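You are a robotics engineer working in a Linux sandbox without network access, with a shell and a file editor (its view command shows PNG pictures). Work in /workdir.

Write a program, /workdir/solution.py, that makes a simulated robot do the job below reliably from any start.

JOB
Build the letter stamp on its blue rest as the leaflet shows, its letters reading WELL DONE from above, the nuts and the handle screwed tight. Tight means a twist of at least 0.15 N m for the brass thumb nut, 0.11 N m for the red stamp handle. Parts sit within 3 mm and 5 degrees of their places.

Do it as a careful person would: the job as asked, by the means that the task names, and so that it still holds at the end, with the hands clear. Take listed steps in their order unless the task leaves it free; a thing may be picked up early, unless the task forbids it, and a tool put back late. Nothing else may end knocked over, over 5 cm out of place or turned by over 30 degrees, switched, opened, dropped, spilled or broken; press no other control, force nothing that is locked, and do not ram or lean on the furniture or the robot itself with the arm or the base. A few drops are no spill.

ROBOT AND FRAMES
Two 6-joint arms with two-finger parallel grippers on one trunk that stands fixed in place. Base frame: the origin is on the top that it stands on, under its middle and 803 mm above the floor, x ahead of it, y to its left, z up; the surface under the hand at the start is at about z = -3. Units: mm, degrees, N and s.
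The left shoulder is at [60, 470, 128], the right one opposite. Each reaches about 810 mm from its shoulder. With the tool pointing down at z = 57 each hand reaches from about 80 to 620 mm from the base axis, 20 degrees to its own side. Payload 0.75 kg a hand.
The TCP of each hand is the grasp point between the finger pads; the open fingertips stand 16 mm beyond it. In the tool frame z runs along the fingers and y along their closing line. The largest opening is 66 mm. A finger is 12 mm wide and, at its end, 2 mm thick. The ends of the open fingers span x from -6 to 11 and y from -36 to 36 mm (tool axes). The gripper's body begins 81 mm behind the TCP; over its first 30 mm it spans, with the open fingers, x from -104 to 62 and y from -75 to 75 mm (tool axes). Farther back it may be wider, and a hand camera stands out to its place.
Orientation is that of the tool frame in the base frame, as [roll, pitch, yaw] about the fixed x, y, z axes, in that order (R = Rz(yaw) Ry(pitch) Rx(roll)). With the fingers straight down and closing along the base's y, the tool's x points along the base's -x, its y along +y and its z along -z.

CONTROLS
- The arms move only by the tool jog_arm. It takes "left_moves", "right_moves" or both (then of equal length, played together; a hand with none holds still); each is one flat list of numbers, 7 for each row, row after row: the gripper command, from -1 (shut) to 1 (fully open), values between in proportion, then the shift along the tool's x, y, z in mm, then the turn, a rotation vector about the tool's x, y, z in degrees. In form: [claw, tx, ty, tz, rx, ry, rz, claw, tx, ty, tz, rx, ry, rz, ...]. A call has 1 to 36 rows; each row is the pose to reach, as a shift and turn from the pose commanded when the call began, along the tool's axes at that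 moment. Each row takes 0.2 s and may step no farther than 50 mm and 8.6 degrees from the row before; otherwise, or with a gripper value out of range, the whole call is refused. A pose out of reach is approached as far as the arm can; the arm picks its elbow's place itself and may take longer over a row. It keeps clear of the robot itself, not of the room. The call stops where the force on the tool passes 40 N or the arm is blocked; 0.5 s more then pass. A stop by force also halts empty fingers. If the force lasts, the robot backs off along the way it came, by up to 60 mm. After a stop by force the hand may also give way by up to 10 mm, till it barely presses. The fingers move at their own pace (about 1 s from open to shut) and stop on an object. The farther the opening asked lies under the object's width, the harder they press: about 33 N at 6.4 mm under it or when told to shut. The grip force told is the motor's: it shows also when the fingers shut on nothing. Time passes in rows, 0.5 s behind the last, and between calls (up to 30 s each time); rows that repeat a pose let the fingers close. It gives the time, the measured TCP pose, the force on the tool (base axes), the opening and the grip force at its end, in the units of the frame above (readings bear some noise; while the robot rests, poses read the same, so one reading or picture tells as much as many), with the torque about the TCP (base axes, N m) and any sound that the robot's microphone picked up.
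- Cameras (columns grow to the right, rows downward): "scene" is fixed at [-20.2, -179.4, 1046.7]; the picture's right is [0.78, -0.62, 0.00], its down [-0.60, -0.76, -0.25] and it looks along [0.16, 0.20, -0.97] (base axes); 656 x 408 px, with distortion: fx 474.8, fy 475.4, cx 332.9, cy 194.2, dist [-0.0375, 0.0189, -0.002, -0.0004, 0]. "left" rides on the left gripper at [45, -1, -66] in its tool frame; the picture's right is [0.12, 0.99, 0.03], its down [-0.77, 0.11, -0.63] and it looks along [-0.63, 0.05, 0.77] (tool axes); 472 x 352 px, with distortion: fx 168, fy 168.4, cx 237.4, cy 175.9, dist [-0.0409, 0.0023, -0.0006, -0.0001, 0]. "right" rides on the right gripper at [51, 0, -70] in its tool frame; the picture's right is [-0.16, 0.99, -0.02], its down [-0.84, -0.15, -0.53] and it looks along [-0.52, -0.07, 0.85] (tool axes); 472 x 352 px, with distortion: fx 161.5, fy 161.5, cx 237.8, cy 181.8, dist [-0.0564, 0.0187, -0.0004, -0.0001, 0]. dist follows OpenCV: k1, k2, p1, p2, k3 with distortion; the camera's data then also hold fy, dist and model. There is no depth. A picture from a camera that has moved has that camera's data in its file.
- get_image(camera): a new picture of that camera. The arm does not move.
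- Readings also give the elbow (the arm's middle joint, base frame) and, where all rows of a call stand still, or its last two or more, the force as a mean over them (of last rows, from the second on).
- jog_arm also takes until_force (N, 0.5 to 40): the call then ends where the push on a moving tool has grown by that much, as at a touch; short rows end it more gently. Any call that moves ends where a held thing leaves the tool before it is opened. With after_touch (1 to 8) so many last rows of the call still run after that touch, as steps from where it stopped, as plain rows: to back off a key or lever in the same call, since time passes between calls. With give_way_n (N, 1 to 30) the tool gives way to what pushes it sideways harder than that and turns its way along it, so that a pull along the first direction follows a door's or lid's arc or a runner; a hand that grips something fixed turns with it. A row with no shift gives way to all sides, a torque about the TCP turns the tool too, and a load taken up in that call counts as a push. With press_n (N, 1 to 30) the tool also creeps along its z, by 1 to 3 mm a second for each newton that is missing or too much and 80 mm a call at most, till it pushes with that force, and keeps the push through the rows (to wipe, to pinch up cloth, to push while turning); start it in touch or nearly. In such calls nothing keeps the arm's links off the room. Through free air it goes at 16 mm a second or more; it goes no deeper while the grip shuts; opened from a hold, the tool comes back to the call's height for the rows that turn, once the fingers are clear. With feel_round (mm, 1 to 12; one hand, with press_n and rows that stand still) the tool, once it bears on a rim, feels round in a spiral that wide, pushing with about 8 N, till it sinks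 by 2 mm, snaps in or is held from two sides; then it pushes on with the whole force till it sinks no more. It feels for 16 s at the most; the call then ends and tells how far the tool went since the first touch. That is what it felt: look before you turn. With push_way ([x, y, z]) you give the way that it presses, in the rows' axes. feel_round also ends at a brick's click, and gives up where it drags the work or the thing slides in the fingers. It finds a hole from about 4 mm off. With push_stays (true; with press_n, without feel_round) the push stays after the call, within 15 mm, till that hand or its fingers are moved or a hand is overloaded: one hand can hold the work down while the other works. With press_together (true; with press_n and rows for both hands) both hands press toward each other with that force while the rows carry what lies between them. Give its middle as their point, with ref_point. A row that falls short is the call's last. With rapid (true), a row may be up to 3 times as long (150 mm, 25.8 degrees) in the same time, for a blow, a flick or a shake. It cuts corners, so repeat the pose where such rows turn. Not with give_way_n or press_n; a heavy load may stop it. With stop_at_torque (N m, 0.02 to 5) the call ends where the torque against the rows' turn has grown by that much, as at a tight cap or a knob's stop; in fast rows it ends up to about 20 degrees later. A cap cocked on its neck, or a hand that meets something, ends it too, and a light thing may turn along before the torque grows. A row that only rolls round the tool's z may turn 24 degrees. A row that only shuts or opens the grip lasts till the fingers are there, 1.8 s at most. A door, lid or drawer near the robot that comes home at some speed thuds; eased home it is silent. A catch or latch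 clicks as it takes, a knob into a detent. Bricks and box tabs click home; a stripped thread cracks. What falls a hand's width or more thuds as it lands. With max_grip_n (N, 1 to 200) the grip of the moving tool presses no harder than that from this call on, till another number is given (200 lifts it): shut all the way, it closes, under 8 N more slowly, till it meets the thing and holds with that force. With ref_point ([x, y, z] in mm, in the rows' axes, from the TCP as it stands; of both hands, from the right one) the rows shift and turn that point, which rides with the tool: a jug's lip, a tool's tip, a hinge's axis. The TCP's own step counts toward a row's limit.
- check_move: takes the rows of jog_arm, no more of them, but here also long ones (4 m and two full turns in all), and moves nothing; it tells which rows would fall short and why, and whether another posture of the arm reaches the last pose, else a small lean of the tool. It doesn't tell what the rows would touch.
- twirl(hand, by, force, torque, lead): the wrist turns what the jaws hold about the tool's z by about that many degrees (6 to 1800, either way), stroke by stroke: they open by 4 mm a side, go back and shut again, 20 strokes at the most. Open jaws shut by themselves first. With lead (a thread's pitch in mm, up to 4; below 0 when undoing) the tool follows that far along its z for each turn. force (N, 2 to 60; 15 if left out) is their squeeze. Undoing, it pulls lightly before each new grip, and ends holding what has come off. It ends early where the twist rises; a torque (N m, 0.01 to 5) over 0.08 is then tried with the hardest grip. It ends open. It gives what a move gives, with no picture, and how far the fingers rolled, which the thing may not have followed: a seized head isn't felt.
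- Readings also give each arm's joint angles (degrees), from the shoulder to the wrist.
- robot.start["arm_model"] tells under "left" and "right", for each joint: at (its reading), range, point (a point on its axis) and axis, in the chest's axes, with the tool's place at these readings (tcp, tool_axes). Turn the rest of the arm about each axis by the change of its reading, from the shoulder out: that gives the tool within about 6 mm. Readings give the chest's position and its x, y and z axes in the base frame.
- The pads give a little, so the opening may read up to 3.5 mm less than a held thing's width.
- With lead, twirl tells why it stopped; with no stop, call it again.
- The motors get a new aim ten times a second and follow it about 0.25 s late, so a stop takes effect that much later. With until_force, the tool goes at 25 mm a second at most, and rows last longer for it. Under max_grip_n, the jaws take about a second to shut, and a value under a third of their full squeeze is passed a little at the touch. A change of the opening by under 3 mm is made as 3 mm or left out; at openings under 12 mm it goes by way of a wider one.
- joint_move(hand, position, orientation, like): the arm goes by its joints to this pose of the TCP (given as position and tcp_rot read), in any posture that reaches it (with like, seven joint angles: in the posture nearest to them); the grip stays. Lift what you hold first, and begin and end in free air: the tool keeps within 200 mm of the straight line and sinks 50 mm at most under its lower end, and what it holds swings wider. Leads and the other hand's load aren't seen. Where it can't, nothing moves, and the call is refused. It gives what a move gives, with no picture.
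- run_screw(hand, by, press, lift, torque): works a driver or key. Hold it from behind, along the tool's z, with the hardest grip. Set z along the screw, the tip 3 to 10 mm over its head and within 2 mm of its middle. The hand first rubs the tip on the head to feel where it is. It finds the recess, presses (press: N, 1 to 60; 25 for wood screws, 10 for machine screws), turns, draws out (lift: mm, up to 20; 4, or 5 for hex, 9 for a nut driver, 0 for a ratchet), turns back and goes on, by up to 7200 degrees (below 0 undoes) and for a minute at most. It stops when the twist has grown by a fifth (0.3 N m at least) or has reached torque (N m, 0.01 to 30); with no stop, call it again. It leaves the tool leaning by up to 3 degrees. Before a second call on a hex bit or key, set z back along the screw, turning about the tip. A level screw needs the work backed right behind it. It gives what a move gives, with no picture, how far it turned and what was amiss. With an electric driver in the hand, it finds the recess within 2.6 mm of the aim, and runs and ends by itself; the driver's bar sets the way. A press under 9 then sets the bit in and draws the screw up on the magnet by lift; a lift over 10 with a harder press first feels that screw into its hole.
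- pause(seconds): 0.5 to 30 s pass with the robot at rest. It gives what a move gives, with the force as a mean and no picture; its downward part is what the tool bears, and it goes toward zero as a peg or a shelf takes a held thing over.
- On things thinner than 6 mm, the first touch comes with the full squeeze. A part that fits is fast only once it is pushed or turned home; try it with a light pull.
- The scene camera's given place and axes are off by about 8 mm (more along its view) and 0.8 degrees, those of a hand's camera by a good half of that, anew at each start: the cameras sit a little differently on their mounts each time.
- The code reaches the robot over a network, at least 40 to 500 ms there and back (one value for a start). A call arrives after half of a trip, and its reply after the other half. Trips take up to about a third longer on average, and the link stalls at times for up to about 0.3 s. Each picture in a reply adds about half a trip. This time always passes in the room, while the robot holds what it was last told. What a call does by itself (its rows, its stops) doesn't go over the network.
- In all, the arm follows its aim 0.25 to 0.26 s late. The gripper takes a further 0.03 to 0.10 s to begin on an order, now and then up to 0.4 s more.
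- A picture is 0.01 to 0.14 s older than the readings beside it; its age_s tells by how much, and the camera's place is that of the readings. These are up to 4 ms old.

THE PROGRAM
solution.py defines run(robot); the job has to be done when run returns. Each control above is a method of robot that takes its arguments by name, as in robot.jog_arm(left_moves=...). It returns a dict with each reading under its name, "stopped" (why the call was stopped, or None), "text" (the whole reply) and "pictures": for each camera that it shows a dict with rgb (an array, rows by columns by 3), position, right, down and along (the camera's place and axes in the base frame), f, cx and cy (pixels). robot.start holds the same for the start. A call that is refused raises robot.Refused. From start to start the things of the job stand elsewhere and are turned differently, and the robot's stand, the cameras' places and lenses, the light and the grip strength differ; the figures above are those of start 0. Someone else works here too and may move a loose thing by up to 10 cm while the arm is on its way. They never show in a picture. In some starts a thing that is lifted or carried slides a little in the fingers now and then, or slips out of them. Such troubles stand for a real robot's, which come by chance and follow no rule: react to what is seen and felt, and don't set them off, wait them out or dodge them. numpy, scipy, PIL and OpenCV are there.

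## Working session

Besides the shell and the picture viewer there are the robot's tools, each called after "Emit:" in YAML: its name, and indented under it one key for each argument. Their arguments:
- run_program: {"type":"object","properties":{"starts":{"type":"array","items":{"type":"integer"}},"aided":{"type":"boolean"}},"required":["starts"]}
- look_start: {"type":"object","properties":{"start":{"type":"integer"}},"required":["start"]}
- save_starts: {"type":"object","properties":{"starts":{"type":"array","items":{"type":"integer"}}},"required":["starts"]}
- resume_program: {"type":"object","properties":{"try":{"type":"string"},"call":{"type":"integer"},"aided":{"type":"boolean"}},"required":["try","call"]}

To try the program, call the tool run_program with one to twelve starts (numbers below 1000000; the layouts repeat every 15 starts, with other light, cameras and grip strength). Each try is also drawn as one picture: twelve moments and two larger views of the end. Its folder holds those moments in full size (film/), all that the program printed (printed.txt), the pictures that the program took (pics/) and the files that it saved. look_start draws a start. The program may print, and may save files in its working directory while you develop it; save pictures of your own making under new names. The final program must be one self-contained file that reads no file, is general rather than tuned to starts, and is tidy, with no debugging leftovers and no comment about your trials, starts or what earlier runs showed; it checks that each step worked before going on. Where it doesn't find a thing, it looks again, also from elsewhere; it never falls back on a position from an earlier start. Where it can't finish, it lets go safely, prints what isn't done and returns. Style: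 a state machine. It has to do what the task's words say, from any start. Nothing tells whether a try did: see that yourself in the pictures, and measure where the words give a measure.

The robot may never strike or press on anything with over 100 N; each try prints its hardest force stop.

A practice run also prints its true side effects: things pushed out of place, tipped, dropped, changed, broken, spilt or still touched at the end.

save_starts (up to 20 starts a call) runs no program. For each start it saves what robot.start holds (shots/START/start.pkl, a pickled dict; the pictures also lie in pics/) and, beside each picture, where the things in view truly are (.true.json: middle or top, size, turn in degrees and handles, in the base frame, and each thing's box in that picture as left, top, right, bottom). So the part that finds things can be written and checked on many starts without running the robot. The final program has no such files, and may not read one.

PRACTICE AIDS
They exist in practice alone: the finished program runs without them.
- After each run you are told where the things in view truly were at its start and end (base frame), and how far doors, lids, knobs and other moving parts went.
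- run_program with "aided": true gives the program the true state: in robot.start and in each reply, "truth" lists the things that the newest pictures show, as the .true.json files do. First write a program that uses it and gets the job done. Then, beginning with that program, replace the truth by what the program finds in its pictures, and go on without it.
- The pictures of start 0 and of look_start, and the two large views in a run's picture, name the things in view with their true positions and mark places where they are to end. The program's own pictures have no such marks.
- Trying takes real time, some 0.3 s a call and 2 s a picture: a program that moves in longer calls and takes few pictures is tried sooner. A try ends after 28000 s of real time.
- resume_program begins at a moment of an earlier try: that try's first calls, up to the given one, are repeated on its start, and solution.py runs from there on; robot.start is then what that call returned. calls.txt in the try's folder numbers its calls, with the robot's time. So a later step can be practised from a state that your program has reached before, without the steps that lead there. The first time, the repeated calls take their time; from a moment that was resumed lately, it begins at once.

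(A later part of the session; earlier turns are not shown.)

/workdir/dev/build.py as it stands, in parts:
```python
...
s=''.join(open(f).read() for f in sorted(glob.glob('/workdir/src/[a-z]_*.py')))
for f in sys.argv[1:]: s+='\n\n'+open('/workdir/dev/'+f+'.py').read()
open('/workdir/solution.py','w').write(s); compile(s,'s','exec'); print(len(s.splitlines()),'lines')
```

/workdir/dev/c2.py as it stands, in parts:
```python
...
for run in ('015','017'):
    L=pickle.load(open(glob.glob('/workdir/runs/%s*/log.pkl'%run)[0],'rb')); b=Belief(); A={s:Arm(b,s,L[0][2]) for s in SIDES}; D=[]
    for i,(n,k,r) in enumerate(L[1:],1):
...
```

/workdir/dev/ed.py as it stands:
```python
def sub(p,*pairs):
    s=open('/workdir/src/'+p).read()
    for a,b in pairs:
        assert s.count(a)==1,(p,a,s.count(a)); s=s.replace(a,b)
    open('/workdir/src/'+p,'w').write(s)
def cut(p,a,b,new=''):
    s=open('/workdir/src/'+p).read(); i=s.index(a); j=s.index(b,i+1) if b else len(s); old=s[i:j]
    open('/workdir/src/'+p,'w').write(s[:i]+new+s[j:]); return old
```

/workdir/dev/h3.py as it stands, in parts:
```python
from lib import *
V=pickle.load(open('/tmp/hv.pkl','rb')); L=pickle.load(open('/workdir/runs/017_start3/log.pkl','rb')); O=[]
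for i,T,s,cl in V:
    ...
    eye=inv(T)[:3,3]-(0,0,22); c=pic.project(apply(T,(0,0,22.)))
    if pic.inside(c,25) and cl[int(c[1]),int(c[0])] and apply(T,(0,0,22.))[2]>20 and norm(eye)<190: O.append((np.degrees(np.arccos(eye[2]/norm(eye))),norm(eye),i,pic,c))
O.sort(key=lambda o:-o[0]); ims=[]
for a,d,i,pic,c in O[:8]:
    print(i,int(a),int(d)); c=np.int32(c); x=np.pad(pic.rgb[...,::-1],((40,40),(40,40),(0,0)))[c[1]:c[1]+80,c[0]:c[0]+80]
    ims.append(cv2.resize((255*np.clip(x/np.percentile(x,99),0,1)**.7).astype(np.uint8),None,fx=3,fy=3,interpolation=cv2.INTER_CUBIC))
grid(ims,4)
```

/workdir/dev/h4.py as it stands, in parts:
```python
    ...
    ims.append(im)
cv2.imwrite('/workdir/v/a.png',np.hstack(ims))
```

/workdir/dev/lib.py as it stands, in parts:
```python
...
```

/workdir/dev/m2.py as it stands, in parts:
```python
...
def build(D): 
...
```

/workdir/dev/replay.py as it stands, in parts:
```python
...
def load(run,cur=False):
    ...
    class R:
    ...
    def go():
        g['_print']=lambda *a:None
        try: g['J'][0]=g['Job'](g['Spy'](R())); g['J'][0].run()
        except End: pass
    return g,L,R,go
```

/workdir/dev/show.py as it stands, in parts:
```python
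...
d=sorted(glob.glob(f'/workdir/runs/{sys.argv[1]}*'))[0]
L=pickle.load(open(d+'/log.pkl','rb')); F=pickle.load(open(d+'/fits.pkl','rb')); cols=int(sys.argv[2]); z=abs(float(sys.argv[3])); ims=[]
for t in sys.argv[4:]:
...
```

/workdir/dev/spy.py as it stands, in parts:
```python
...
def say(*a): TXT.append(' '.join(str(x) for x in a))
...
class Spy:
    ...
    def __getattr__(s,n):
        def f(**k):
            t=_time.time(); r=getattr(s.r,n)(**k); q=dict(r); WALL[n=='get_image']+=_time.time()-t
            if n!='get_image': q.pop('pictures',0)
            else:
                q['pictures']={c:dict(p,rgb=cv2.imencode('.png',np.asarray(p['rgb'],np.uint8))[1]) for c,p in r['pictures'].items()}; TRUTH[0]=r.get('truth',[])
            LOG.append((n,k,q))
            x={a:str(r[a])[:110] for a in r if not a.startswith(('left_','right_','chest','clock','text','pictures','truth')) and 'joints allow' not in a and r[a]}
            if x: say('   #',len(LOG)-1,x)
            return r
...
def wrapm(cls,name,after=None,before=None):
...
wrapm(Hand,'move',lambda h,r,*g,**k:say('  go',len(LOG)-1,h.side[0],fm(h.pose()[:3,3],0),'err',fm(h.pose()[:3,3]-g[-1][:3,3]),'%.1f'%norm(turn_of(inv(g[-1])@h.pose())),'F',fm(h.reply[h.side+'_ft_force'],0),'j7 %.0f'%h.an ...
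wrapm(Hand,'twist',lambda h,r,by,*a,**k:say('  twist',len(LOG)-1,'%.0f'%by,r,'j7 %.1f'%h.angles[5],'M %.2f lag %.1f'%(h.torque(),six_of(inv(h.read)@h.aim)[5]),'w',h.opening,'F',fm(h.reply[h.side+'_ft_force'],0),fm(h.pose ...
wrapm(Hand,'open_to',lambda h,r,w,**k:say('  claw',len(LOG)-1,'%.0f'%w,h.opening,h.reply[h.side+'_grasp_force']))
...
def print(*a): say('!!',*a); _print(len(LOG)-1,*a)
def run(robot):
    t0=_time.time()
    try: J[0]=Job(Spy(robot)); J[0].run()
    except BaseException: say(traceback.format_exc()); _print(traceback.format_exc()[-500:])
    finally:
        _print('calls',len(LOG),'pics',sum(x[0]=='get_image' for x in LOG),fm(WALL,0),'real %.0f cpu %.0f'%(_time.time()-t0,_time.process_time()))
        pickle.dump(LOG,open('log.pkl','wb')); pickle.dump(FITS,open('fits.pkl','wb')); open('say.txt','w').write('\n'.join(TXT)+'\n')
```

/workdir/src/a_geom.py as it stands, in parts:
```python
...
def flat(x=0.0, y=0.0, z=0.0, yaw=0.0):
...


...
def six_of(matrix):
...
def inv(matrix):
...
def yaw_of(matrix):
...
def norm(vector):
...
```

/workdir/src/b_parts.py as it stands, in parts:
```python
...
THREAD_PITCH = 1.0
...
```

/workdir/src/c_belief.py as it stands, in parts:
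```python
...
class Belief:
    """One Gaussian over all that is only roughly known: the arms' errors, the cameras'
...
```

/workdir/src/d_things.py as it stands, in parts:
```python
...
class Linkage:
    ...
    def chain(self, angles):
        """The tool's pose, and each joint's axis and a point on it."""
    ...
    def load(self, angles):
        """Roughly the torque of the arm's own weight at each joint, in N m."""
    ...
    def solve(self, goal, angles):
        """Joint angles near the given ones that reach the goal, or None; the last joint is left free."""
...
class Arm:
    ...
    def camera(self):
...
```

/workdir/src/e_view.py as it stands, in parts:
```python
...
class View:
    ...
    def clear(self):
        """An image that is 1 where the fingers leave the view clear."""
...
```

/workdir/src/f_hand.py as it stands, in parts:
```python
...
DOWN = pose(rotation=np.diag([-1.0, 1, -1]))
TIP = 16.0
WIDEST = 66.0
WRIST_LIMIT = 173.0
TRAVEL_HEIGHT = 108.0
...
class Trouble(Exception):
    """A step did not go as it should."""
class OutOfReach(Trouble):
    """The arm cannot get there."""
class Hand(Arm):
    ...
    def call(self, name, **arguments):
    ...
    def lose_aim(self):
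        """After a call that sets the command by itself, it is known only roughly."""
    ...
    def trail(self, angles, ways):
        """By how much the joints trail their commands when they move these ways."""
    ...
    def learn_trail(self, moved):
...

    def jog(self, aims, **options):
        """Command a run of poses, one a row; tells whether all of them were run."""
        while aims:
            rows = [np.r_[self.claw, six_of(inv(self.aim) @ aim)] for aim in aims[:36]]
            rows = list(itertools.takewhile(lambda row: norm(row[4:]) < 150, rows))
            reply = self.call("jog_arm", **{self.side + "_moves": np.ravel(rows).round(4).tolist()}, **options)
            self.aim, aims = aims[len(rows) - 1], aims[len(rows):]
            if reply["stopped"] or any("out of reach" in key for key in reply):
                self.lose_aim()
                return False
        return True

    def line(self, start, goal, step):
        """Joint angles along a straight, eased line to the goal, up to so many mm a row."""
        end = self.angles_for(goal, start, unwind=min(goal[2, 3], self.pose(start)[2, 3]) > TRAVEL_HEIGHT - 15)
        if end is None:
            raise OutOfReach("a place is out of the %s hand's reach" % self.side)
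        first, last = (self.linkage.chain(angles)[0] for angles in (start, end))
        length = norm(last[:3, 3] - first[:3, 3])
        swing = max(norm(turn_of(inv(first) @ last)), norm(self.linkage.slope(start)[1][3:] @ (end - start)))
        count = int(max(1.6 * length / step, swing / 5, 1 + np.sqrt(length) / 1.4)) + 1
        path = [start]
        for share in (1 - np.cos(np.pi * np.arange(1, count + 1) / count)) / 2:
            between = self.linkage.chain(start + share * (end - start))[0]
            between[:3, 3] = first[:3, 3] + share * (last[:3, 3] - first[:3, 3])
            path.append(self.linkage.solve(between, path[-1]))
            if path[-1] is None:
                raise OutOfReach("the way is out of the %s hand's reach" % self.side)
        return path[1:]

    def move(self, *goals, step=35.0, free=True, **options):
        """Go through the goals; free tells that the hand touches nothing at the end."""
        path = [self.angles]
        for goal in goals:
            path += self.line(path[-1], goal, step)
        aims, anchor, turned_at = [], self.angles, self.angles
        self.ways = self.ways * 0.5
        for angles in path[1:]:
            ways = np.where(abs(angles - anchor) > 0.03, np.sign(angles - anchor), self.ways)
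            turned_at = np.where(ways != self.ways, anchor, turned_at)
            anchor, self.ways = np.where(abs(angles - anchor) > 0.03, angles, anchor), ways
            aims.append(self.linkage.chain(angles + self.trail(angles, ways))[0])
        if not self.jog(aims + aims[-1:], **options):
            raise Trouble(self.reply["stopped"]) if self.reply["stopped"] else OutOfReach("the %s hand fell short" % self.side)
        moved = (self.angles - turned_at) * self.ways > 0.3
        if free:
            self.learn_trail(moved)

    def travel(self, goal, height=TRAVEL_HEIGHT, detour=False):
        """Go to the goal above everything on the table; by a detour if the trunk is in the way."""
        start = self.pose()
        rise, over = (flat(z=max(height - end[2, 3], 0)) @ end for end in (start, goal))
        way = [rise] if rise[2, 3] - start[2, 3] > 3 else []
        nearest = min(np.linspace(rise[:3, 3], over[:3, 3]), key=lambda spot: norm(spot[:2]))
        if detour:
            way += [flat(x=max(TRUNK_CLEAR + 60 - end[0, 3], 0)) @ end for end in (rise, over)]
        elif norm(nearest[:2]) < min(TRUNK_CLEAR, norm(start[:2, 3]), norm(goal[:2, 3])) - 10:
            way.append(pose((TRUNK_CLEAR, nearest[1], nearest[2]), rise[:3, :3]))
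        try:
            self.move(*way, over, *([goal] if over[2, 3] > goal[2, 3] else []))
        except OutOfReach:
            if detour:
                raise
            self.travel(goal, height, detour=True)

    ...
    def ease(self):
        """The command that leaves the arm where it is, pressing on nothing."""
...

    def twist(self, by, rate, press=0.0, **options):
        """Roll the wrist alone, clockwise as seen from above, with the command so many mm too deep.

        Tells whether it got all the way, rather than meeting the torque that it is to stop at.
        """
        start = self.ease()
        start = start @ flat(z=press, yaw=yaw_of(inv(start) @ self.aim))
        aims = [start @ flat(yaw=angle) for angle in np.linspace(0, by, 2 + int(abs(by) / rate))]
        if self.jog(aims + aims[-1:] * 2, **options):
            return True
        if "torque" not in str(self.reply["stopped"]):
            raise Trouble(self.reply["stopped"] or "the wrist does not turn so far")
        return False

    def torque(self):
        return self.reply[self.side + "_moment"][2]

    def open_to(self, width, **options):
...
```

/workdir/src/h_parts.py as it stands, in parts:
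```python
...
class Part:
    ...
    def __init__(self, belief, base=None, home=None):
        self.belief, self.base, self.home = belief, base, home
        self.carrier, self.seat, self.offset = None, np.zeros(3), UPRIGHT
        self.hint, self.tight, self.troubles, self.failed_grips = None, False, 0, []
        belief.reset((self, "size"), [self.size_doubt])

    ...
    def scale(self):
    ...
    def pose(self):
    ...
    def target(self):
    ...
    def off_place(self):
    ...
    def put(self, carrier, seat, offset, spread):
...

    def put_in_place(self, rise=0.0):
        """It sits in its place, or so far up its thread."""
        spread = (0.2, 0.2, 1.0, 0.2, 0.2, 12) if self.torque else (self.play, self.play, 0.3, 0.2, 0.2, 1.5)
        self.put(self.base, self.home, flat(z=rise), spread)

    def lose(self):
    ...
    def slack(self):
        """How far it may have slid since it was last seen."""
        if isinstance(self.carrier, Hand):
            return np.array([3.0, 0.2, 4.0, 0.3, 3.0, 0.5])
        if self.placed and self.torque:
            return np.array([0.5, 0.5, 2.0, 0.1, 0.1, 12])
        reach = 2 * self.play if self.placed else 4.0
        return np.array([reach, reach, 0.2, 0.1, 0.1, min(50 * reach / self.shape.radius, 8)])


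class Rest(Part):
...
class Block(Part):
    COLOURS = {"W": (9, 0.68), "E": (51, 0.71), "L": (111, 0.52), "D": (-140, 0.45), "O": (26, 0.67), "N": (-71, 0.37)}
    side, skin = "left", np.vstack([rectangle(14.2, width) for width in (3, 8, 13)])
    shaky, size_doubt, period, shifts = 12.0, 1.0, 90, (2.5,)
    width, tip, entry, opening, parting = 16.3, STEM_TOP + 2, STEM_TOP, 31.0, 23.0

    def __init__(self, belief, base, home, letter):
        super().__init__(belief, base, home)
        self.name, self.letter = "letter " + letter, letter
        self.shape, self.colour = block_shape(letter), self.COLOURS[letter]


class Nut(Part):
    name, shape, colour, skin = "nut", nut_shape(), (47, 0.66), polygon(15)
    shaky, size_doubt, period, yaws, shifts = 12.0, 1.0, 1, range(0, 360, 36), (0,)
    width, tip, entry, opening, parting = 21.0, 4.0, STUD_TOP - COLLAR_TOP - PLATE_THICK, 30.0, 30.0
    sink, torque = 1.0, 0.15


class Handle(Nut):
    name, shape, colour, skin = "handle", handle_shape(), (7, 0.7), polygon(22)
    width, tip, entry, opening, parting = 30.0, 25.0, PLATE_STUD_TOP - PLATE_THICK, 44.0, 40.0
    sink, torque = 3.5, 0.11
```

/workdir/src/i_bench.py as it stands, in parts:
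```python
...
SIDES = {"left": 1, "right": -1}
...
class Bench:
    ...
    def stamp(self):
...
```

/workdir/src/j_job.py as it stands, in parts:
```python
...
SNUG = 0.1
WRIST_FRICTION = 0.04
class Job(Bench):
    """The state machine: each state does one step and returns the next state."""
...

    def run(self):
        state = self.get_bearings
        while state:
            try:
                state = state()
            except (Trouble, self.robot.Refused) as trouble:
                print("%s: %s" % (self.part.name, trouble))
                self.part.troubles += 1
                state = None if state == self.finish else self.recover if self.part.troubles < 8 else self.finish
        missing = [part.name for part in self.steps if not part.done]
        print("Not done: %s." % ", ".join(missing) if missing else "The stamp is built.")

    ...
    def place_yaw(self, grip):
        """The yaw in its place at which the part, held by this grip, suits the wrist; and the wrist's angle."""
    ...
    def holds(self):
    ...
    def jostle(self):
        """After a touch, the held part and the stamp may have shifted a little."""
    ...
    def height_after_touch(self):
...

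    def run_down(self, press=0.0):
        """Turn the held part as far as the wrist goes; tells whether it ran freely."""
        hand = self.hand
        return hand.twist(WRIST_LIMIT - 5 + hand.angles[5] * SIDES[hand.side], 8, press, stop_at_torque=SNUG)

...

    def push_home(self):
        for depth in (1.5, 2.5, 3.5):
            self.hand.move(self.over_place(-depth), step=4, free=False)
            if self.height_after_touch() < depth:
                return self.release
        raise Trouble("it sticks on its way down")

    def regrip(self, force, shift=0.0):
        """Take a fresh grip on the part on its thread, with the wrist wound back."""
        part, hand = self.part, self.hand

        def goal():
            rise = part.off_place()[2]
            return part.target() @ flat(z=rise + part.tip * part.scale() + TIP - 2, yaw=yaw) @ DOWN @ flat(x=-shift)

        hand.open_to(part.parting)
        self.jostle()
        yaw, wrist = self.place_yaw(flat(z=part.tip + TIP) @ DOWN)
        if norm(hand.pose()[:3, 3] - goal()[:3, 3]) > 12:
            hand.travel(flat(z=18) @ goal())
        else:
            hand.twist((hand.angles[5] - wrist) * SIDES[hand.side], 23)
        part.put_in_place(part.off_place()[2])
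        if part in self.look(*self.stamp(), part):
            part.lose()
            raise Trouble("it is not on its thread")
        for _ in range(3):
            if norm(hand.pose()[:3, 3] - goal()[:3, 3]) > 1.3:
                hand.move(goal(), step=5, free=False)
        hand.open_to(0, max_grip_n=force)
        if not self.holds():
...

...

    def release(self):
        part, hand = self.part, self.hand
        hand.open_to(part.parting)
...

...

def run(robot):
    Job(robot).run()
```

```bash
cd /workdir && sed -n '/MAKE_ROOM/,/FIND frame/p' runs/021_start14/say.txt | grep -A1 -E "claw [0-9]+ 0|FOUND" | grep -v '^--' | cut -c1-120 | head -16;  sed -n '/GRASP nut/,/# 469/p' runs/021_start14/say.txt | sed -E 's/ (re|fr):[^ ]+//g' | cut -c1-130 | awk 'NR<34 || NR>52'
```

```text
  claw 30 0 26.9 21.3
  go 31 l (108 -86 19) err (-18.5 0.4 0.1) 1.0 F (-6 12 2) j7 79
FOUND rest (104.0 -24.0 -5.5) -90 tilt 0
  claw 38 42 42.0 0.0
  claw 42 0 26.9 20.8
  go 43 r (115 38 20) err (-16.0 2.6 0.0) 0.7 F (-4 8 -1) j7 85
FOUND rest (111.2 -25.5 -5.9) -91 tilt 0
  claw 49 42 42.0 0.1
  claw 53 0 26.9 20.8
  go 54 r (128 -90 20) err (-10.7 2.1 0.1) 3.0 F (-4 3 -3) j7 78
FOUND rest (121.2 -28.2 -6.1) -87 tilt 0
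  claw 60 42 42.0 0.1
  claw 64 0 26.9 20.9
  go 65 r (132 33 20) err (-11.6 2.6 -0.0) 0.9 F (-3 7 -2) j7 81
FOUND rest (130.0 -29.5 -6.2) -88 tilt 0
  claw 71 42 42.0 0.1
GRASP nut t=727 s=0.981
  go 358 r (41 -198 52) err (-0.2 0.3 1.1) 0.1 F (-0 1 2) j7 -12
 look 359 nu:55/0.65/2.8m0.5
  go 360 r (42 -198 26) err (-0.0 0.7 1.3) 0.5 F (1 1 2) j7 -9
 look 361 nu:56/0.55/4.0m0.5 nu:64/0.57/2.7m0.5
  claw 362 0 21.6 20.4
CARRY nut t=738 s=0.981
  go 363 r (42 -198 51) err (0.5 -0.1 0.3) 0.1 F (0 -1 -4) j7 -8
  go 365 r (129 26 103) err (1.0 -0.1 -0.2) 0.2 F (1 1 3) j7 -157
 look 366 nu:46/0.78/2.8 pl:45/0.63/2.4 hand (-0.5 -0.0 -22.9) 0.1 off (1.1 1.1 41.7)
SEAT nut t=752 s=0.981
  go 367 r (133 25 76) err (-0.2 0.1 0.2) 0.3 F (1 1 1) j7 -164
 look 368 nu:46/0.75/1.4 pl:85/0.70/2.7m0.2 hand (-0.6 -0.0 -22.9) 0.1 off (3.1 4.1 14.6)
  go 369 r (133 26 73) err (0.0 0.5 0.9) 0.1 F (0 0 1) j7 -164
  go 370 r (134 27 70) err (0.6 1.6 5.0) 0.4 F (1 1 11) j7 -164
 look 371 nu:47/0.76/3.2 pl:78/0.77/1.9 hand (-0.4 -0.0 -22.7) 0.2 off (1.4 4.4 8.2)
  go 372 r (130 28 75) err (0.7 0.2 -0.5) 0.3 F (-1 -5 -1) j7 -163
 look 373 nu:47/0.76/3.1 pl:75/0.75/1.5m0.0 hand (-0.3 -0.0 -22.8) 0.4 off (0.4 0.6 13.6)
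  go 374 r (130 28 72) err (0.7 -0.1 -0.7) 0.4 F (0 1 1) j7 -164
  go 375 r (130 28 72) err (0.9 -0.1 0.5) 0.2 F (-1 -5 -2) j7 -164
  go 376 r (130 28 71) err (0.7 0.3 -0.1) 0.2 F (1 1 1) j7 -164
  go 377 r (129 28 68) err (0.1 0.2 2.9) 0.2 F (-0 -1 12) j7 -164
 look 378 nu:49/0.71/5.1 nu:47/0.70/2.0 pl:73/0.57/3.8 pl:73/0.80/3.3 hand (2.0 -0.2 -23.2) 3.7 off (2.2 -0.9 5.4)
  twist 381 332 True j7 167.8 M 0.04 lag 0.1 w 20.9 F (-0 -1 2) (-0.3 -0.3 26.8)
 look 382 nu:40/0.71/4.3 nu:43/0.71/1.4 pl:112/0.72/4.6m0.5 pl:114/0.72/2.5 hand (2.9 -0.2 -22.7) 5.9 off (1.9 0.2 3.5)
  claw 383 30 30.0 0.1
SCREW nut t=784 s=0.981
  claw 384 30 30.0 0.0
  twist 387 -326 True j7 -157.6 M 0.00 lag -0.2 w 30.0 F (2 2 0) (0.3 0.7 26.6)
 look 388 pl:67/0.82/1.4 nu:62/0.67/2.8 off (-0.1 -0.1 5.0)
  go 389 r (129 27 61) err (-0.1 -0.0 -0.3) 0.1 F (-1 -6 -1) j7 -158
  claw 390 0 21.1 12.4
  twist 393 326 True j7 167.8 M 0.04 lag 0.2 w 21.1 F (1 2 -0) (-0.4 -0.3 22.7)
  twist 427 -326 True j7 -157.6 M 0.00 lag -0.2 w 30.0 F (-1 1 -1) (0.5 2.4 21.8)
 look 428 pl:64/0.83/1.5 nu:64/0.69/2.4 off (-0.2 -0.1 2.1)
  go 429 r (129 26 58) err (0.2 -0.5 -0.6) 0.2 F (-0 2 1) j7 -158
  claw 430 0 21.1 12.8
  twist 433 326 True j7 167.9 M 0.00 lag 0.1 w 21.1 F (-0 0 0) (-0.4 -0.2 19.1)
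  claw 434 30 30.0 0.0
  twist 437 -326 True j7 -157.5 M -0.02 lag -0.3 w 30.0 F (0 0 -0) (-0.2 -1.0 19.1)
 look 438 pl:72/0.68/1.7 nu:56/0.63/3.7 nu:63/0.63/3.9 off (0.4 0.3 3.2)
  go 439 r (129 29 60) err (0.1 0.9 0.8) 0.2 F (-2 -6 -0) j7 -158
  claw 440 0 21.1 12.6
  twist 443 326 True j7 167.6 M 0.03 lag 0.5 w 21.1 F (-1 2 1) (-0.2 1.4 21.8)
  claw 444 30 30.0 0.0
  twist 447 -326 True j7 -157.8 M -0.03 lag -0.3 w 30.0 F (-0 1 -0) (0.1 0.4 21.9)
 look 448 pl:71/0.69/3.7 pl:65/0.82/2.2 nu:63/0.68/2.9 off (0.3 0.3 2.6)
  go 449 r (131 30 61) err (1.4 1.4 1.6) 0.3 F (-1 0 1) j7 -158
  go 450 r (131 28 59) err (1.2 -0.5 0.0) 0.1 F (-0 3 1) j7 -158
  go 451 r (130 29 59) err (0.6 0.6 0.4) 0.2 F (-1 -2 1) j7 -158
  claw 452 0 21.1 12.4
   # 454 {'stopped': 'stopped in row 5 (right hand): the torque grew by the amount asked; the commanded pose is now the measured o
  twist 454 326 False j7 12.7 M -0.01 lag 0.0 w 0.0 F (0 0 2) (-5.0 -1.4 24.3)
TIGHTEN nut t=947 s=0.981
  claw 455 30 29.8 0.1
  go 457 r (131 29 86) err (3.1 2.5 9.3) 1.4 F (-0 2 3) j7 -158
 look 458 pl:56/0.79/2.6 nu:58/0.82/2.5 off (0.2 -0.0 2.1)
  go 459 r (128 32 58) err (-1.1 0.9 -0.1) 0.3 F (0 -3 0) j7 -156
  go 460 r (128 32 59) err (-0.5 0.9 0.8) 0.3 F (-2 -5 -1) j7 -156
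  claw 461 0 21.4 21.1
!! nut: it stopped short of its seat
RECOVER nut t=967 s=0.981
  claw 462 30 30.2 0.0
  go 463 r (129 32 108) err (0.3 -0.5 -0.2) 0.3 F (-0 0 -2) j7 -156
SCREW nut t=970 s=0.981
  claw 464 30 30.2 0.0
  go 465 r (129 33 77) err (-0.8 0.1 1.1) 0.3 F (1 1 2) j7 -157
 look 466 pl:79/0.79/2.0 nu:55/0.72/2.8 off (0.0 -0.1 1.4)
  go 467 r (129 33 58) err (-0.4 0.6 0.3) 0.4 F (-0 1 2) j7 -157
  claw 468 0 21.4 12.2
   # 469 {'stopped': 'stopped in row 17 (right hand): the held thing left the tool; the commanded pose is now the measured one', '
```

```bash
cd /workdir && cat > dev/h1.py <<'E'
import pickle,glob,cv2,numpy as np,sys
# h1.py run name half zoom cols idx...
d=glob.glob('/workdir/runs/%s*'%sys.argv[1])[0]; L=pickle.load(open(d+'/log.pkl','rb')); F=pickle.load(open(d+'/fits.pkl','rb'))
ims=[]; h,z,cols=map(int,sys.argv[3:6])
for t in sys.argv[6:]:
    i=int(t.rstrip('r')); n,k,r=L[i]; p=r['pictures'][k['camera']]; a=cv2.imdecode(p['rgb'],1)[...,::-1].astype(float)
    f=[f for f in F if f[0]==i and sys.argv[2] in f[1]][-1]; P=f[2].astype(float); c=np.int32(P.mean(0))
    a=np.pad(a,((h,h),(h,h),(0,0)))[c[1]:c[1]+2*h,c[0]:c[0]+2*h]
    im=cv2.resize((255*np.clip(a/np.percentile(a,99),0,1)**.7).astype(np.uint8),None,fx=z,fy=z,interpolation=cv2.INTER_CUBIC)
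    if t[-1]!='r':
        for u,w in zip(P-c+h,f[3]): cv2.circle(im,tuple(int(x) for x in np.rint((u+.5)*z-.5)),1,(0,255,0) if w>.3 else (255,0,255),-1)
    cv2.putText(im,t,(4,14),0,.5,(255,255,255),1); ims.append(im)
cv2.imwrite('/workdir/v/a.png',np.vstack([np.hstack(ims[i:i+cols]) for i in range(0,len(ims),cols)]))
E
python dev/h1.py 021 nut 28 5 4 359 361 368 378 382 388 448 466
```

```text
(no output)
```

View /workdir/v/a.png

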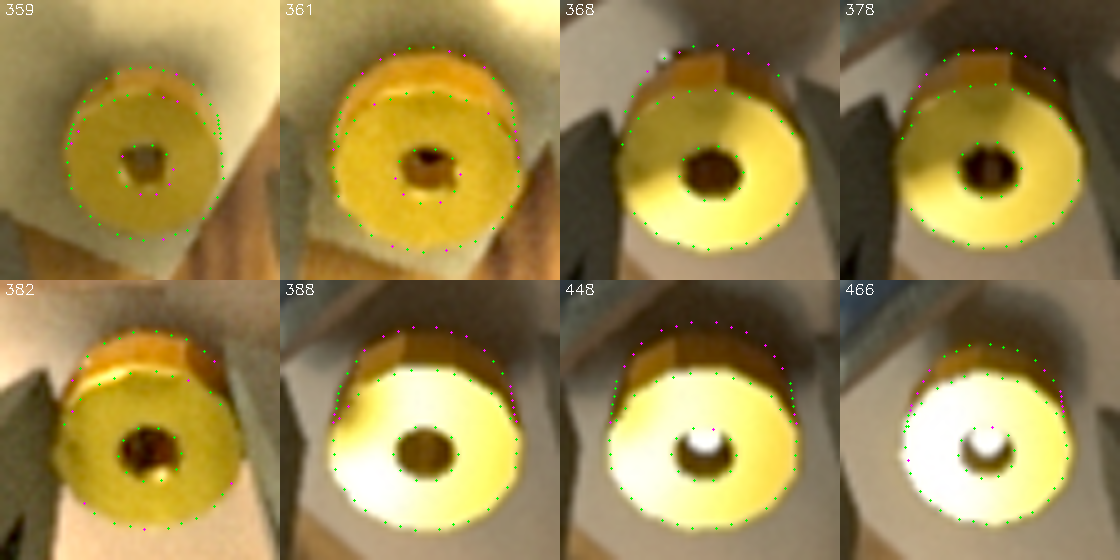

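```bash
cd /workdir && python - <<'E'
import json,glob,pickle,numpy as np,collections
S=collections.defaultdict(list)
for s in range(20):
    T={}
    for f in glob.glob(f'/workdir/shots/{s}/**/*.true.json',recursive=True):
        X=json.load(open(f)); X=X if isinstance(X,list) else X.get('things',X)
        for t in X:
            if 'size' in t: T[t['name']]=t
    if 'blue stamp rest' not in T: continue
    sc=max(T['blue stamp rest']['size'])/176.67
    for n,t in T.items(): S[n.split()[-1]].append(np.array(t['size'])/sc)
for n in ('rest','frame','block','plate','nut','handle'): print(n,len(S[n]),np.mean(S[n],0).round(2))
for run in ('021','017'):
  L=pickle.load(open(glob.glob('runs/%s*/log.pkl'%run)[0],'rb'))
  print([(t['name'][-6:],t['foot_top_z']) for t in [x for x in L if x[0]=='get_image'][-1][2]['truth'] if 'foot_top_z' in t][:14])
E
```

```text
rest 20 [176.67  84.67  21.2 ]
frame 20 [144.06  55.52  37.54]
block 122 [17.29 17.29 24.93]
plate 20 [144.06  53.82  16.28]
nut 20 [23.21 21.81 12.41]
handle 20 [31.71 31.71 42.21]
[('p rest', [-5.0, 16.0]), (' frame', [10.0, 47.0]), (' block', [6.0, 31.0]), (' block', [6.0, 31.0]), (' block', [6.0, 31.0]), (' block', [6.0, 31.0]), (' block', [6.0, 31.0]), (' block', [6.0, 31.0]), (' block', [6.0, 31.0]), (' block', [6.0, 31.0]), (' plate', [30.0, 50.0]), ('mb nut', [39.0, 51.0]), ('mb nut', [3.0, 15.0]), ('handle', [3.0, 44.0])]
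[('p rest', [-2.0, 20.0]), (' frame', [14.0, 52.0]), (' block', [7.0, 32.0]), (' block', [7.0, 32.0]), (' block', [7.0, 32.0]), (' block', [7.0, 32.0]), (' block', [7.0, 32.0]), (' block', [7.0, 32.0]), (' block', [7.0, 32.0]), (' block', [7.0, 32.0]), (' plate', [34.0, 51.0]), ('mb nut', [43.0, 56.0]), ('mb nut', [46.0, 59.0]), ('handle', [43.0, 87.0])]
```

```bash
cd /workdir/dev && cat > h2.py <<'E'
from replay import *
import numpy as np,cv2
g,L,R,go=load(sys.argv[1]); B=g['Bench']; old=B.look; V=[]
def look(j,*p):
    r=old(j,*p)
    for h in j.steps[-3:-1]:
        if h.carrier: V.append((R.i,g['inv'](j.view.camera())@h.pose(),h.scale(),j.view.clear()>.5))
    return r
B.look=look; go(); pickle.dump(V,open('/tmp/hv.pkl','wb'))
E
OMP_NUM_THREADS=1 python h2.py 021; sed -i 's/017_start3/021_start14/; s/(0,0,22\.*)/(0,0,6.)/g; s/((40,40),(40,40)/((24,24),(24,24)/; s/c\[1\]+80,c\[0\]:c\[0\]+80/c[1]+48,c[0]:c[0]+48/; s/fx=3,fy=3/fx=5,fy=5/; s/norm(eye)<190/norm(eye)<170/' h3.py; OMP_NUM_THREADS=1 python h3.py
```

```text
132 32 106
407 32 105
398 32 104
438 32 104
428 32 107
416 31 106
361 31 107
119 31 104
```

View /workdir/v/a.png

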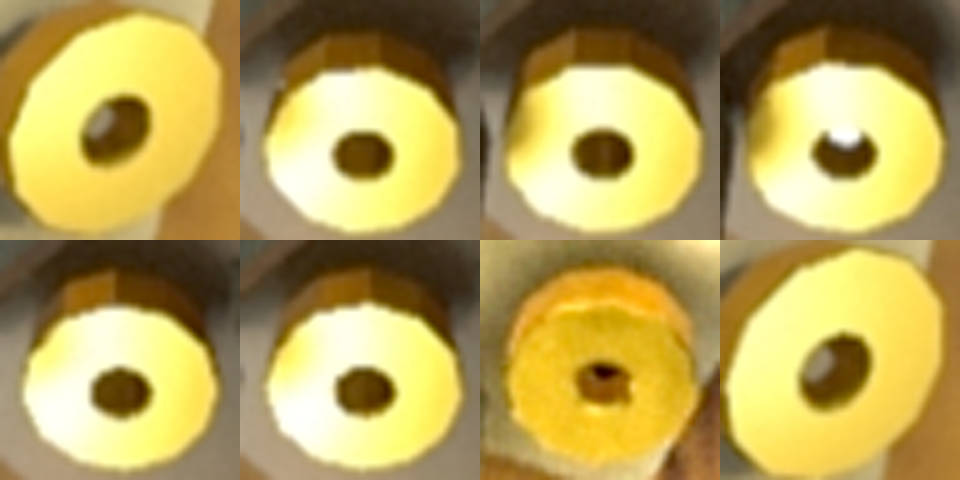

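```bash
cd /workdir && cat > /tmp/e.py <<'E'
exec(open('/workdir/dev/ed.py').read())
cut('f_hand.py','    def jog(self','    def line(self','''    def jog(self, aims, **options):
        """Command a run of poses, one a row; tells False if the torque asked for ended it."""
        while aims:
            rows = [np.r_[self.claw, six_of(inv(self.aim) @ aim)] for aim in aims[:36]]
            rows = list(itertools.takewhile(lambda row: norm(row[4:]) < 170, rows))
            reply = self.call("jog_arm", **{self.side + "_moves": np.ravel(rows).round(4).tolist()}, **options)
            self.aim, aims = aims[len(rows) - 1], aims[len(rows):]
            if reply["stopped"]:
                self.lose_aim()
                if "torque" in reply["stopped"]:
                    return False
                raise Trouble(reply["stopped"])
            if any("out of reach" in key for key in reply):
                self.lose_aim()
                raise OutOfReach("the %s hand fell short" % self.side)
        return True

''')
cut('f_hand.py','    def move(self','    def travel(self','''    def follow(self, path, **options):
        """Run through these joint angles, one set a row; tells which joints moved freely at the end."""
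        aims, anchor, turned_at = [], self.angles, self.angles
        self.ways = self.ways * 0.5
        for angles in path:
            ways = np.where(abs(angles - anchor) > 0.03, np.sign(angles - anchor), self.ways)
            turned_at = np.where(ways != self.ways, anchor, turned_at)
            anchor, self.ways = np.where(abs(angles - anchor) > 0.03, angles, anchor), ways
            aims.append(self.linkage.chain(angles + self.trail(angles, ways))[0])
        self.jog(aims + aims[-1:], **options)
        return (self.angles - turned_at) * self.ways > 0.3

    def move(self, *goals, step=35.0, free=True):
        """Go through the goals; free tells that the hand touches nothing at the end."""
        path = [self.angles]
        for goal in goals:
            path += self.line(path[-1], goal, step)
        moved = self.follow(path[1:])
        if free:
            self.learn_trail(moved)

''')
cut('f_hand.py','    def twist(self','    def torque(self','''    def twist(self, by):
        """Roll the wrist alone, clockwise as seen from above."""
        start = self.ease()
        start = start @ flat(yaw=yaw_of(inv(start) @ self.aim))
        self.jog([start @ flat(yaw=angle) for angle in [*np.linspace(0, by, 2 + int(abs(by) / 23)), by, by]])

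    def swing(self, by, shift, **options):
        """Turn what is held so far beside the tool's axis about itself, pressing it down lightly."""
        path = [self.angles]
        for angle in np.linspace(0, by, 2 + int(abs(by) / 6.5))[1:]:
            spot = flat(x=shift, z=min(angle / 10, 3) + THREAD_PITCH * angle / 360 if by > 0 else 0, yaw=angle)
            path.append(self.linkage.solve(self.read @ spot @ flat(x=-shift), path[-1]))
            if path[-1] is None:
                raise OutOfReach("the %s hand cannot turn here" % self.side)
        self.follow(path[1:], **options)

''')
sub('f_hand.py',('TIP = 16.0\n','TIP = 16.0\nPAD_MIDDLE = 3.0\n'))
sub('h_parts.py',('range(0, 360, 36), (0,)','range(0, 360, 36), (PAD_MIDDLE,)'),('90, (2.5,)','90, (PAD_MIDDLE,)'),
('''    def put_in_place(self, rise=0.0):
        """It sits in its place, or so far up its thread."""
        spread = (0.2, 0.2, 1.0, 0.2, 0.2, 12) if self.torque else (self.play, self.play, 0.3, 0.2, 0.2, 1.5)
        self.put(self.base, self.home, flat(z=rise), spread)''','''    def put_in_place(self):
        """It sits in its place, or as far up its thread as it has still to be turned."""
        spread = (0.3, 0.3, 0.3, 0.2, 0.2, 12) if self.torque else (self.play, self.play, 0.3, 0.2, 0.2, 1.5)
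        self.put(self.base, self.home, flat(z=max(self.rise, 0)), spread)'''),
('self.hint, self.tight, self.troubles, self.failed_grips = None, False, 0, []','self.rise, self.tight = 0.0, False\n        self.hint, self.troubles, self.failed_grips = None, 0, []'),
('np.array([0.5, 0.5, 2.0, 0.1, 0.1, 12])','np.array([0.7, 0.7, 0.7, 0.1, 0.1, 12])'))
cut('j_job.py','    def run_down(self','    def push_home(self','''    def run_down(self):
        """Turn the held part as far as the wrist goes; tells whether it ran freely."""
        hand = self.hand
        wrist = hand.angles[5]
        hand.swing(WRIST_LIMIT - 5 + wrist * SIDES[hand.side], PAD_MIDDLE, stop_at_torque=SNUG)
        self.part.rise -= THREAD_PITCH * abs(hand.angles[5] - wrist) / 360
        return not hand.reply["stopped"]

    def thread_takes(self, entry):
        """Give the part a first turn: let go of it if that draws it down, else turn it back."""
        part, hand = self.part, self.hand
        wrist, part.rise = hand.angles[5], (part.entry - part.sink) * part.scale()
        self.run_down()
        if self.height_after_touch() > entry - part.sink / 2 - 0.6 * THREAD_PITCH:
            hand.swing(-abs(hand.angles[5] - wrist), PAD_MIDDLE)
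            return False
        hand.open_to(part.parting)
        part.put_in_place()
        return True

''')
cut('j_job.py','    def regrip(self','    def release(self','''    def regrip(self, force):
        """Take a fresh grip on the part on its thread, with the wrist wound back."""
        part, hand = self.part, self.hand
        hand.open_to(part.parting)
        self.jostle()
        part.put_in_place()
        grip = flat(z=max(part.rise, 0) + (part.tip - 1) * part.scale() + TIP) @ DOWN @ flat(x=-PAD_MIDDLE)
        yaw, wrist = self.place_yaw(grip)
        grip = flat(yaw=yaw) @ grip
        if norm((inv(part.target() @ grip) @ hand.pose())[:3, 3]) > 12:
            hand.travel(flat(z=18) @ part.target() @ grip)
        else:
            hand.twist((hand.angles[5] - wrist) * SIDES[hand.side])
        if part in self.look(*self.stamp(), part):
            part.lose()
            raise Trouble("it is not on its thread")
        goal = part.target() @ flat(*part.off_place()[:2]) @ grip
        for tolerance in (1.0, 1.3, 1.6):
            if norm((inv(goal) @ hand.pose())[:3, 3]) > tolerance:
                hand.move(goal, step=5, free=False)
        hand.open_to(0, max_grip_n=force)
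        if not self.holds():
            raise Trouble("the fingers did not close on it")

    def screw(self):
        self.regrip(14)
        if not self.run_down():
            return self.tighten
        if self.part.rise < -3 * THREAD_PITCH:
            raise Trouble("it turns without coming to a stop")
        return self.screw

    def tighten(self):
        """Twist on in small steps with the hardest grip, until the torque is well above what is asked."""
        part, hand = self.part, self.hand
        best = 0.0
        for margin in (0.06, 0.05, 0.03, 0.015):
            self.regrip(200)
            torques = [0.0]
            while len(torques) < 12 and best < part.torque + 0.06 and torques[-1] > max(torques) - 0.07:
                hand.twist(1.5)
                torques.append(hand.torque() - WRIST_FRICTION)
                best = max(best, np.mean(torques[-2:]))
            if best > part.torque + margin:
                part.rise, part.tight = 0.0, True
                return self.release
            if best < SNUG / 2:
                break
        raise Trouble("it took only %.2f N m" % best)

''')
sub('h_parts.py',('PLATE_THICK, 30.0, 30.0','PLATE_THICK, 30.0, 37.0'),('44.0, 40.0','44.0, 46.0'))
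sub('j_job.py',('''    def run(self):
        state = self.get_bearings
''','''    def run(self, state):
'''),('    Job(robot).run()','    job = Job(robot)\n    job.run(job.get_bearings)'))
s=open('/workdir/dev/spy.py').read()
s=s.replace("wrapm(Hand,'twist',lambda h,r,by,*a,**k:say('  twist',len(LOG)-1,'%.0f'%by,r,","for _n in('twist','swing'): wrapm(Hand,_n,lambda h,r,by,*a,**k:say('  twist',len(LOG)-1,'%.0f'%by,")
s=s.replace("    try: J[0]=Job(Spy(robot)); J[0].run()\n","    try: begin(Spy(robot))\n")
s=s.replace("def run(robot):",'''RESUME=None; FIRST='choose'
class Pk(pickle.Pickler):
    def persistent_id(s,o):
        if isinstance(o,Spy): return 'robot'
        if isinstance(o,View): return 'none'
        if isinstance(o,type) and o.__module__==Job.__module__: return o.__name__
def _snap(j):
    if SNAP: Pk(open(SNAP+'/state%d.pkl'%(len(LOG)-1),'wb')).dump(j); say('SNAP',len(LOG)-1)
SNAP='.'; wrapm(Job,'choose',None,_snap)
def begin(spy):
    if RESUME:
        class Un(pickle.Unpickler):
            def persistent_load(s,n): return spy if n=='robot' else None if n=='none' else globals()[n]
        J[0]=Un(open(RESUME,'rb')).load(); LOG.extend([('skip',{},{})]*int(RESUME.split('state')[-1][:-4]))
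        fresh=Rest(Belief())
        for p in J[0].parts:
            for k,v in fresh.__dict__.items(): p.__dict__.setdefault(k,v)
        J[0].run(getattr(J[0],FIRST))
    else: J[0]=Job(spy); J[0].run(J[0].get_bearings)
def run(robot):''')
s=s.replace("x={a:str(r[a])[:110] for a in r if not a.startswith(('left_',","x={a[:30]:str(r[a])[:80] for a in r if not a.startswith(('stopped in','left_',")
open('/workdir/dev/spy.py','w').write(s)
s=open('/workdir/dev/replay.py').read()
s=s.replace("        try: g['J'][0]=g['Job'](g['Spy'](R())); g['J'][0].run()\n","""        g['SNAP']=None; R.i=sum(x[0]=='skip' for x in L)
        try:
            if 'begin' in g: g['begin'](g['Spy'](R()))
            else: g['J'][0]=g['Job'](g['Spy'](R())); g['J'][0].run()
""")
open('/workdir/dev/replay.py','w').write(s)
s=open('/workdir/dev/build.py').read()
s=s.replace("for f in sys.argv[1:]: s+='\\n\\n'+open('/workdir/dev/'+f+'.py').read()","""for f in sys.argv[1:]:
    if ':' in f: s+='\\nRESUME=%r\\n'%glob.glob('/workdir/runs/%s*/state%s.pkl'%tuple(f.split(':')))[0]
    else: s+='\\n\\n'+open('/workdir/dev/'+f+'.py').read()""")
open('/workdir/dev/build.py','w').write(s)
E
python /tmp/e.py; cd dev; cat > /tmp/s.py <<'E'
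import sys; sys.path.insert(0,'/workdir/dev')
from replay import *
g,L,R,go=load('021')
class Pk(pickle.Pickler):
    def persistent_id(s,o):
        if isinstance(o,g['Spy']): return 'robot'
        if isinstance(o,g['View']): return 'none'
        if isinstance(o,type) and o.__module__==g['Job'].__module__: return o.__name__
def snap(j): Pk(open('/workdir/runs/021_start14/state%d.pkl'%R.i,'wb')).dump(j); print(R.i,j.part.name)
g['wrapm'](g['Job'],'choose',None,snap); go()
E
OMP_NUM_THREADS=1 python /tmp/s.py | tr '\n' ';'; cd ..; python dev/build.py spy 021:357; sed -n '356,359p' runs/021_start14/calls.txt | cut -c1-100
```

```text
81 rest;124 frame;147 frame;171 letter W;195 letter E;217 letter L;241 letter L;264 letter D;287 letter O;311 letter N;336 letter E;357 plate;451 nut;1586 lines
356 726.7 s jog_arm
357 727.0 s get_image
358 733.0 s jog_arm
359 733.2 s get_image
```

Emit:
resume_program:
  try: "021_start14"
  call: 357
  aided: true

```text
start 14: the program ran to its end; ended at 1843 s after 573 calls; force stops 0; side effects: none; picture: runs/022_start14/film.png
truly, at the start (base frame, mm): blue stamp rest middle [102.0, -15.0, 6.0], turned -90.0 degrees; white letter frame middle [77.0, -281.0, 31.0], turned 71.0 degrees; red letter block middle [122.0, 167.0, 16.0], turned -4.0 degrees; yellow letter block middle [72.0, 133.0, 16.0], turned -1.0 degrees; green letter block middle [84.0, 283.0, 16.0], turned -3.0 degrees; green letter block middle [131.0, 280.0, 16.0], turned -1.0 degrees; blue letter block middle [120.0, 129.0, 16.0], turned -95.0 degrees; orange letter block middle [78.0, 208.0, 16.0], turned 88.0 degrees; purple letter block middle [125.0, 204.0, 16.0], turned 86.0 degrees; yellow letter block middle [129.0,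 242.0, 16.0], turned -2.0 degrees; brown back plate middle [166.0, -296.0, 20.0], turned 84.0 degrees; brass thumb nut middle [5.0, -301.0, 9.0], turned 129.0 degrees; red stamp handle middle [25.0, -248.0, 23.0], turned -78.0 degrees; letter stamp leaflet middle [476.0, -9.0, 120.0], turned -83.0 degrees; blank white sheet middle [290.0, 305.0, -5.0], its own corners [[209.0, 405.0, -2.0], [224.0, 195.0, -1.0], [371.0, 206.0, -5.0], [356.0, 415.0, -5.0]], 100% lying open; pink letter block middle [75.0, 170.0, 16.0], turned -94.0 degrees
truly, at the end (base frame, mm): blue stamp rest middle [134.0, -27.0, 6.0], turned -90.0 degrees; white letter frame middle [133.0, -27.0, 31.0], turned 89.0 degrees; brown back plate middle [131.0, -27.0, 42.0], turned 89.0 degrees; brass thumb nut middle [132.0, 30.0, 48.0], turned 127.0 degrees; brass thumb nut middle [5.0, -301.0, 9.0], turned 129.0 degrees; red stamp handle middle [25.0, -248.0, 24.0], turned -78.0 degrees; blank white sheet middle [290.0, 305.0, -5.0], its own corners [[209.0, 405.0, -2.0], [224.0, 195.0, -1.0], [371.0, 206.0, -5.0], [356.0, 415.0, -5.0]], 100% lying open; stamped sheet middle [320.0, -368.0, -5.0], its own corners [[222.0, -262.0, -2.0], [218.0, -474.0, -5.0], [422.0, -476.0, -1.0], [422.0, -261.0, -5.0]], 100% lying open; red ink pad lid middle [459.0, 350.0, 8.0], turned to -0.0 degrees (shut 0.0, open 178.0); red ink pad middle [460.0, 349.0, 1.0], turned -38.0 degrees; stamp parts board middle [96.0, -274.0, 4.0], turned -111.0 degrees; black letter block middle [81.0, 247.0, 16.0], turned -94.0 degrees; letter board middle [101.0, 207.0, 4.0], turned -94.0 degrees; yellow slip middle [261.0, 535.0, -5.0], its own corners [[212.0, 611.0, -2.0], [204.0, 463.0, -5.0], [309.0, 458.0, -1.0],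 [317.0, 606.0, -5.0]], 100% lying open; cream stamp middle [365.0, -541.0, 14.0], turned 145.0 degrees; pink letter block middle [75.0, 171.0, 16.0], turned -94.0 degrees
truly, parts that move: red ink pad lid turns from 0 (shut) to 178 (open) degrees: -0 at the start, -0 to -0 on the way, -0 at the end
504 nut: it took only 0.08 N m
527 nut: it took only 0.04 N m
596 nut: it took only 0.12 N m
624 nut: it is not on its thread
701 nut: the nut is nowhere to be seen
779 nut: the nut is nowhere to be seen
855 nut: the nut is nowhere to be seen
929 nut: the nut is nowhere to be seen
930 Not done: nut, nut, handle.
calls 931 pics 169 (1435 95) real 1565 cpu 39
```

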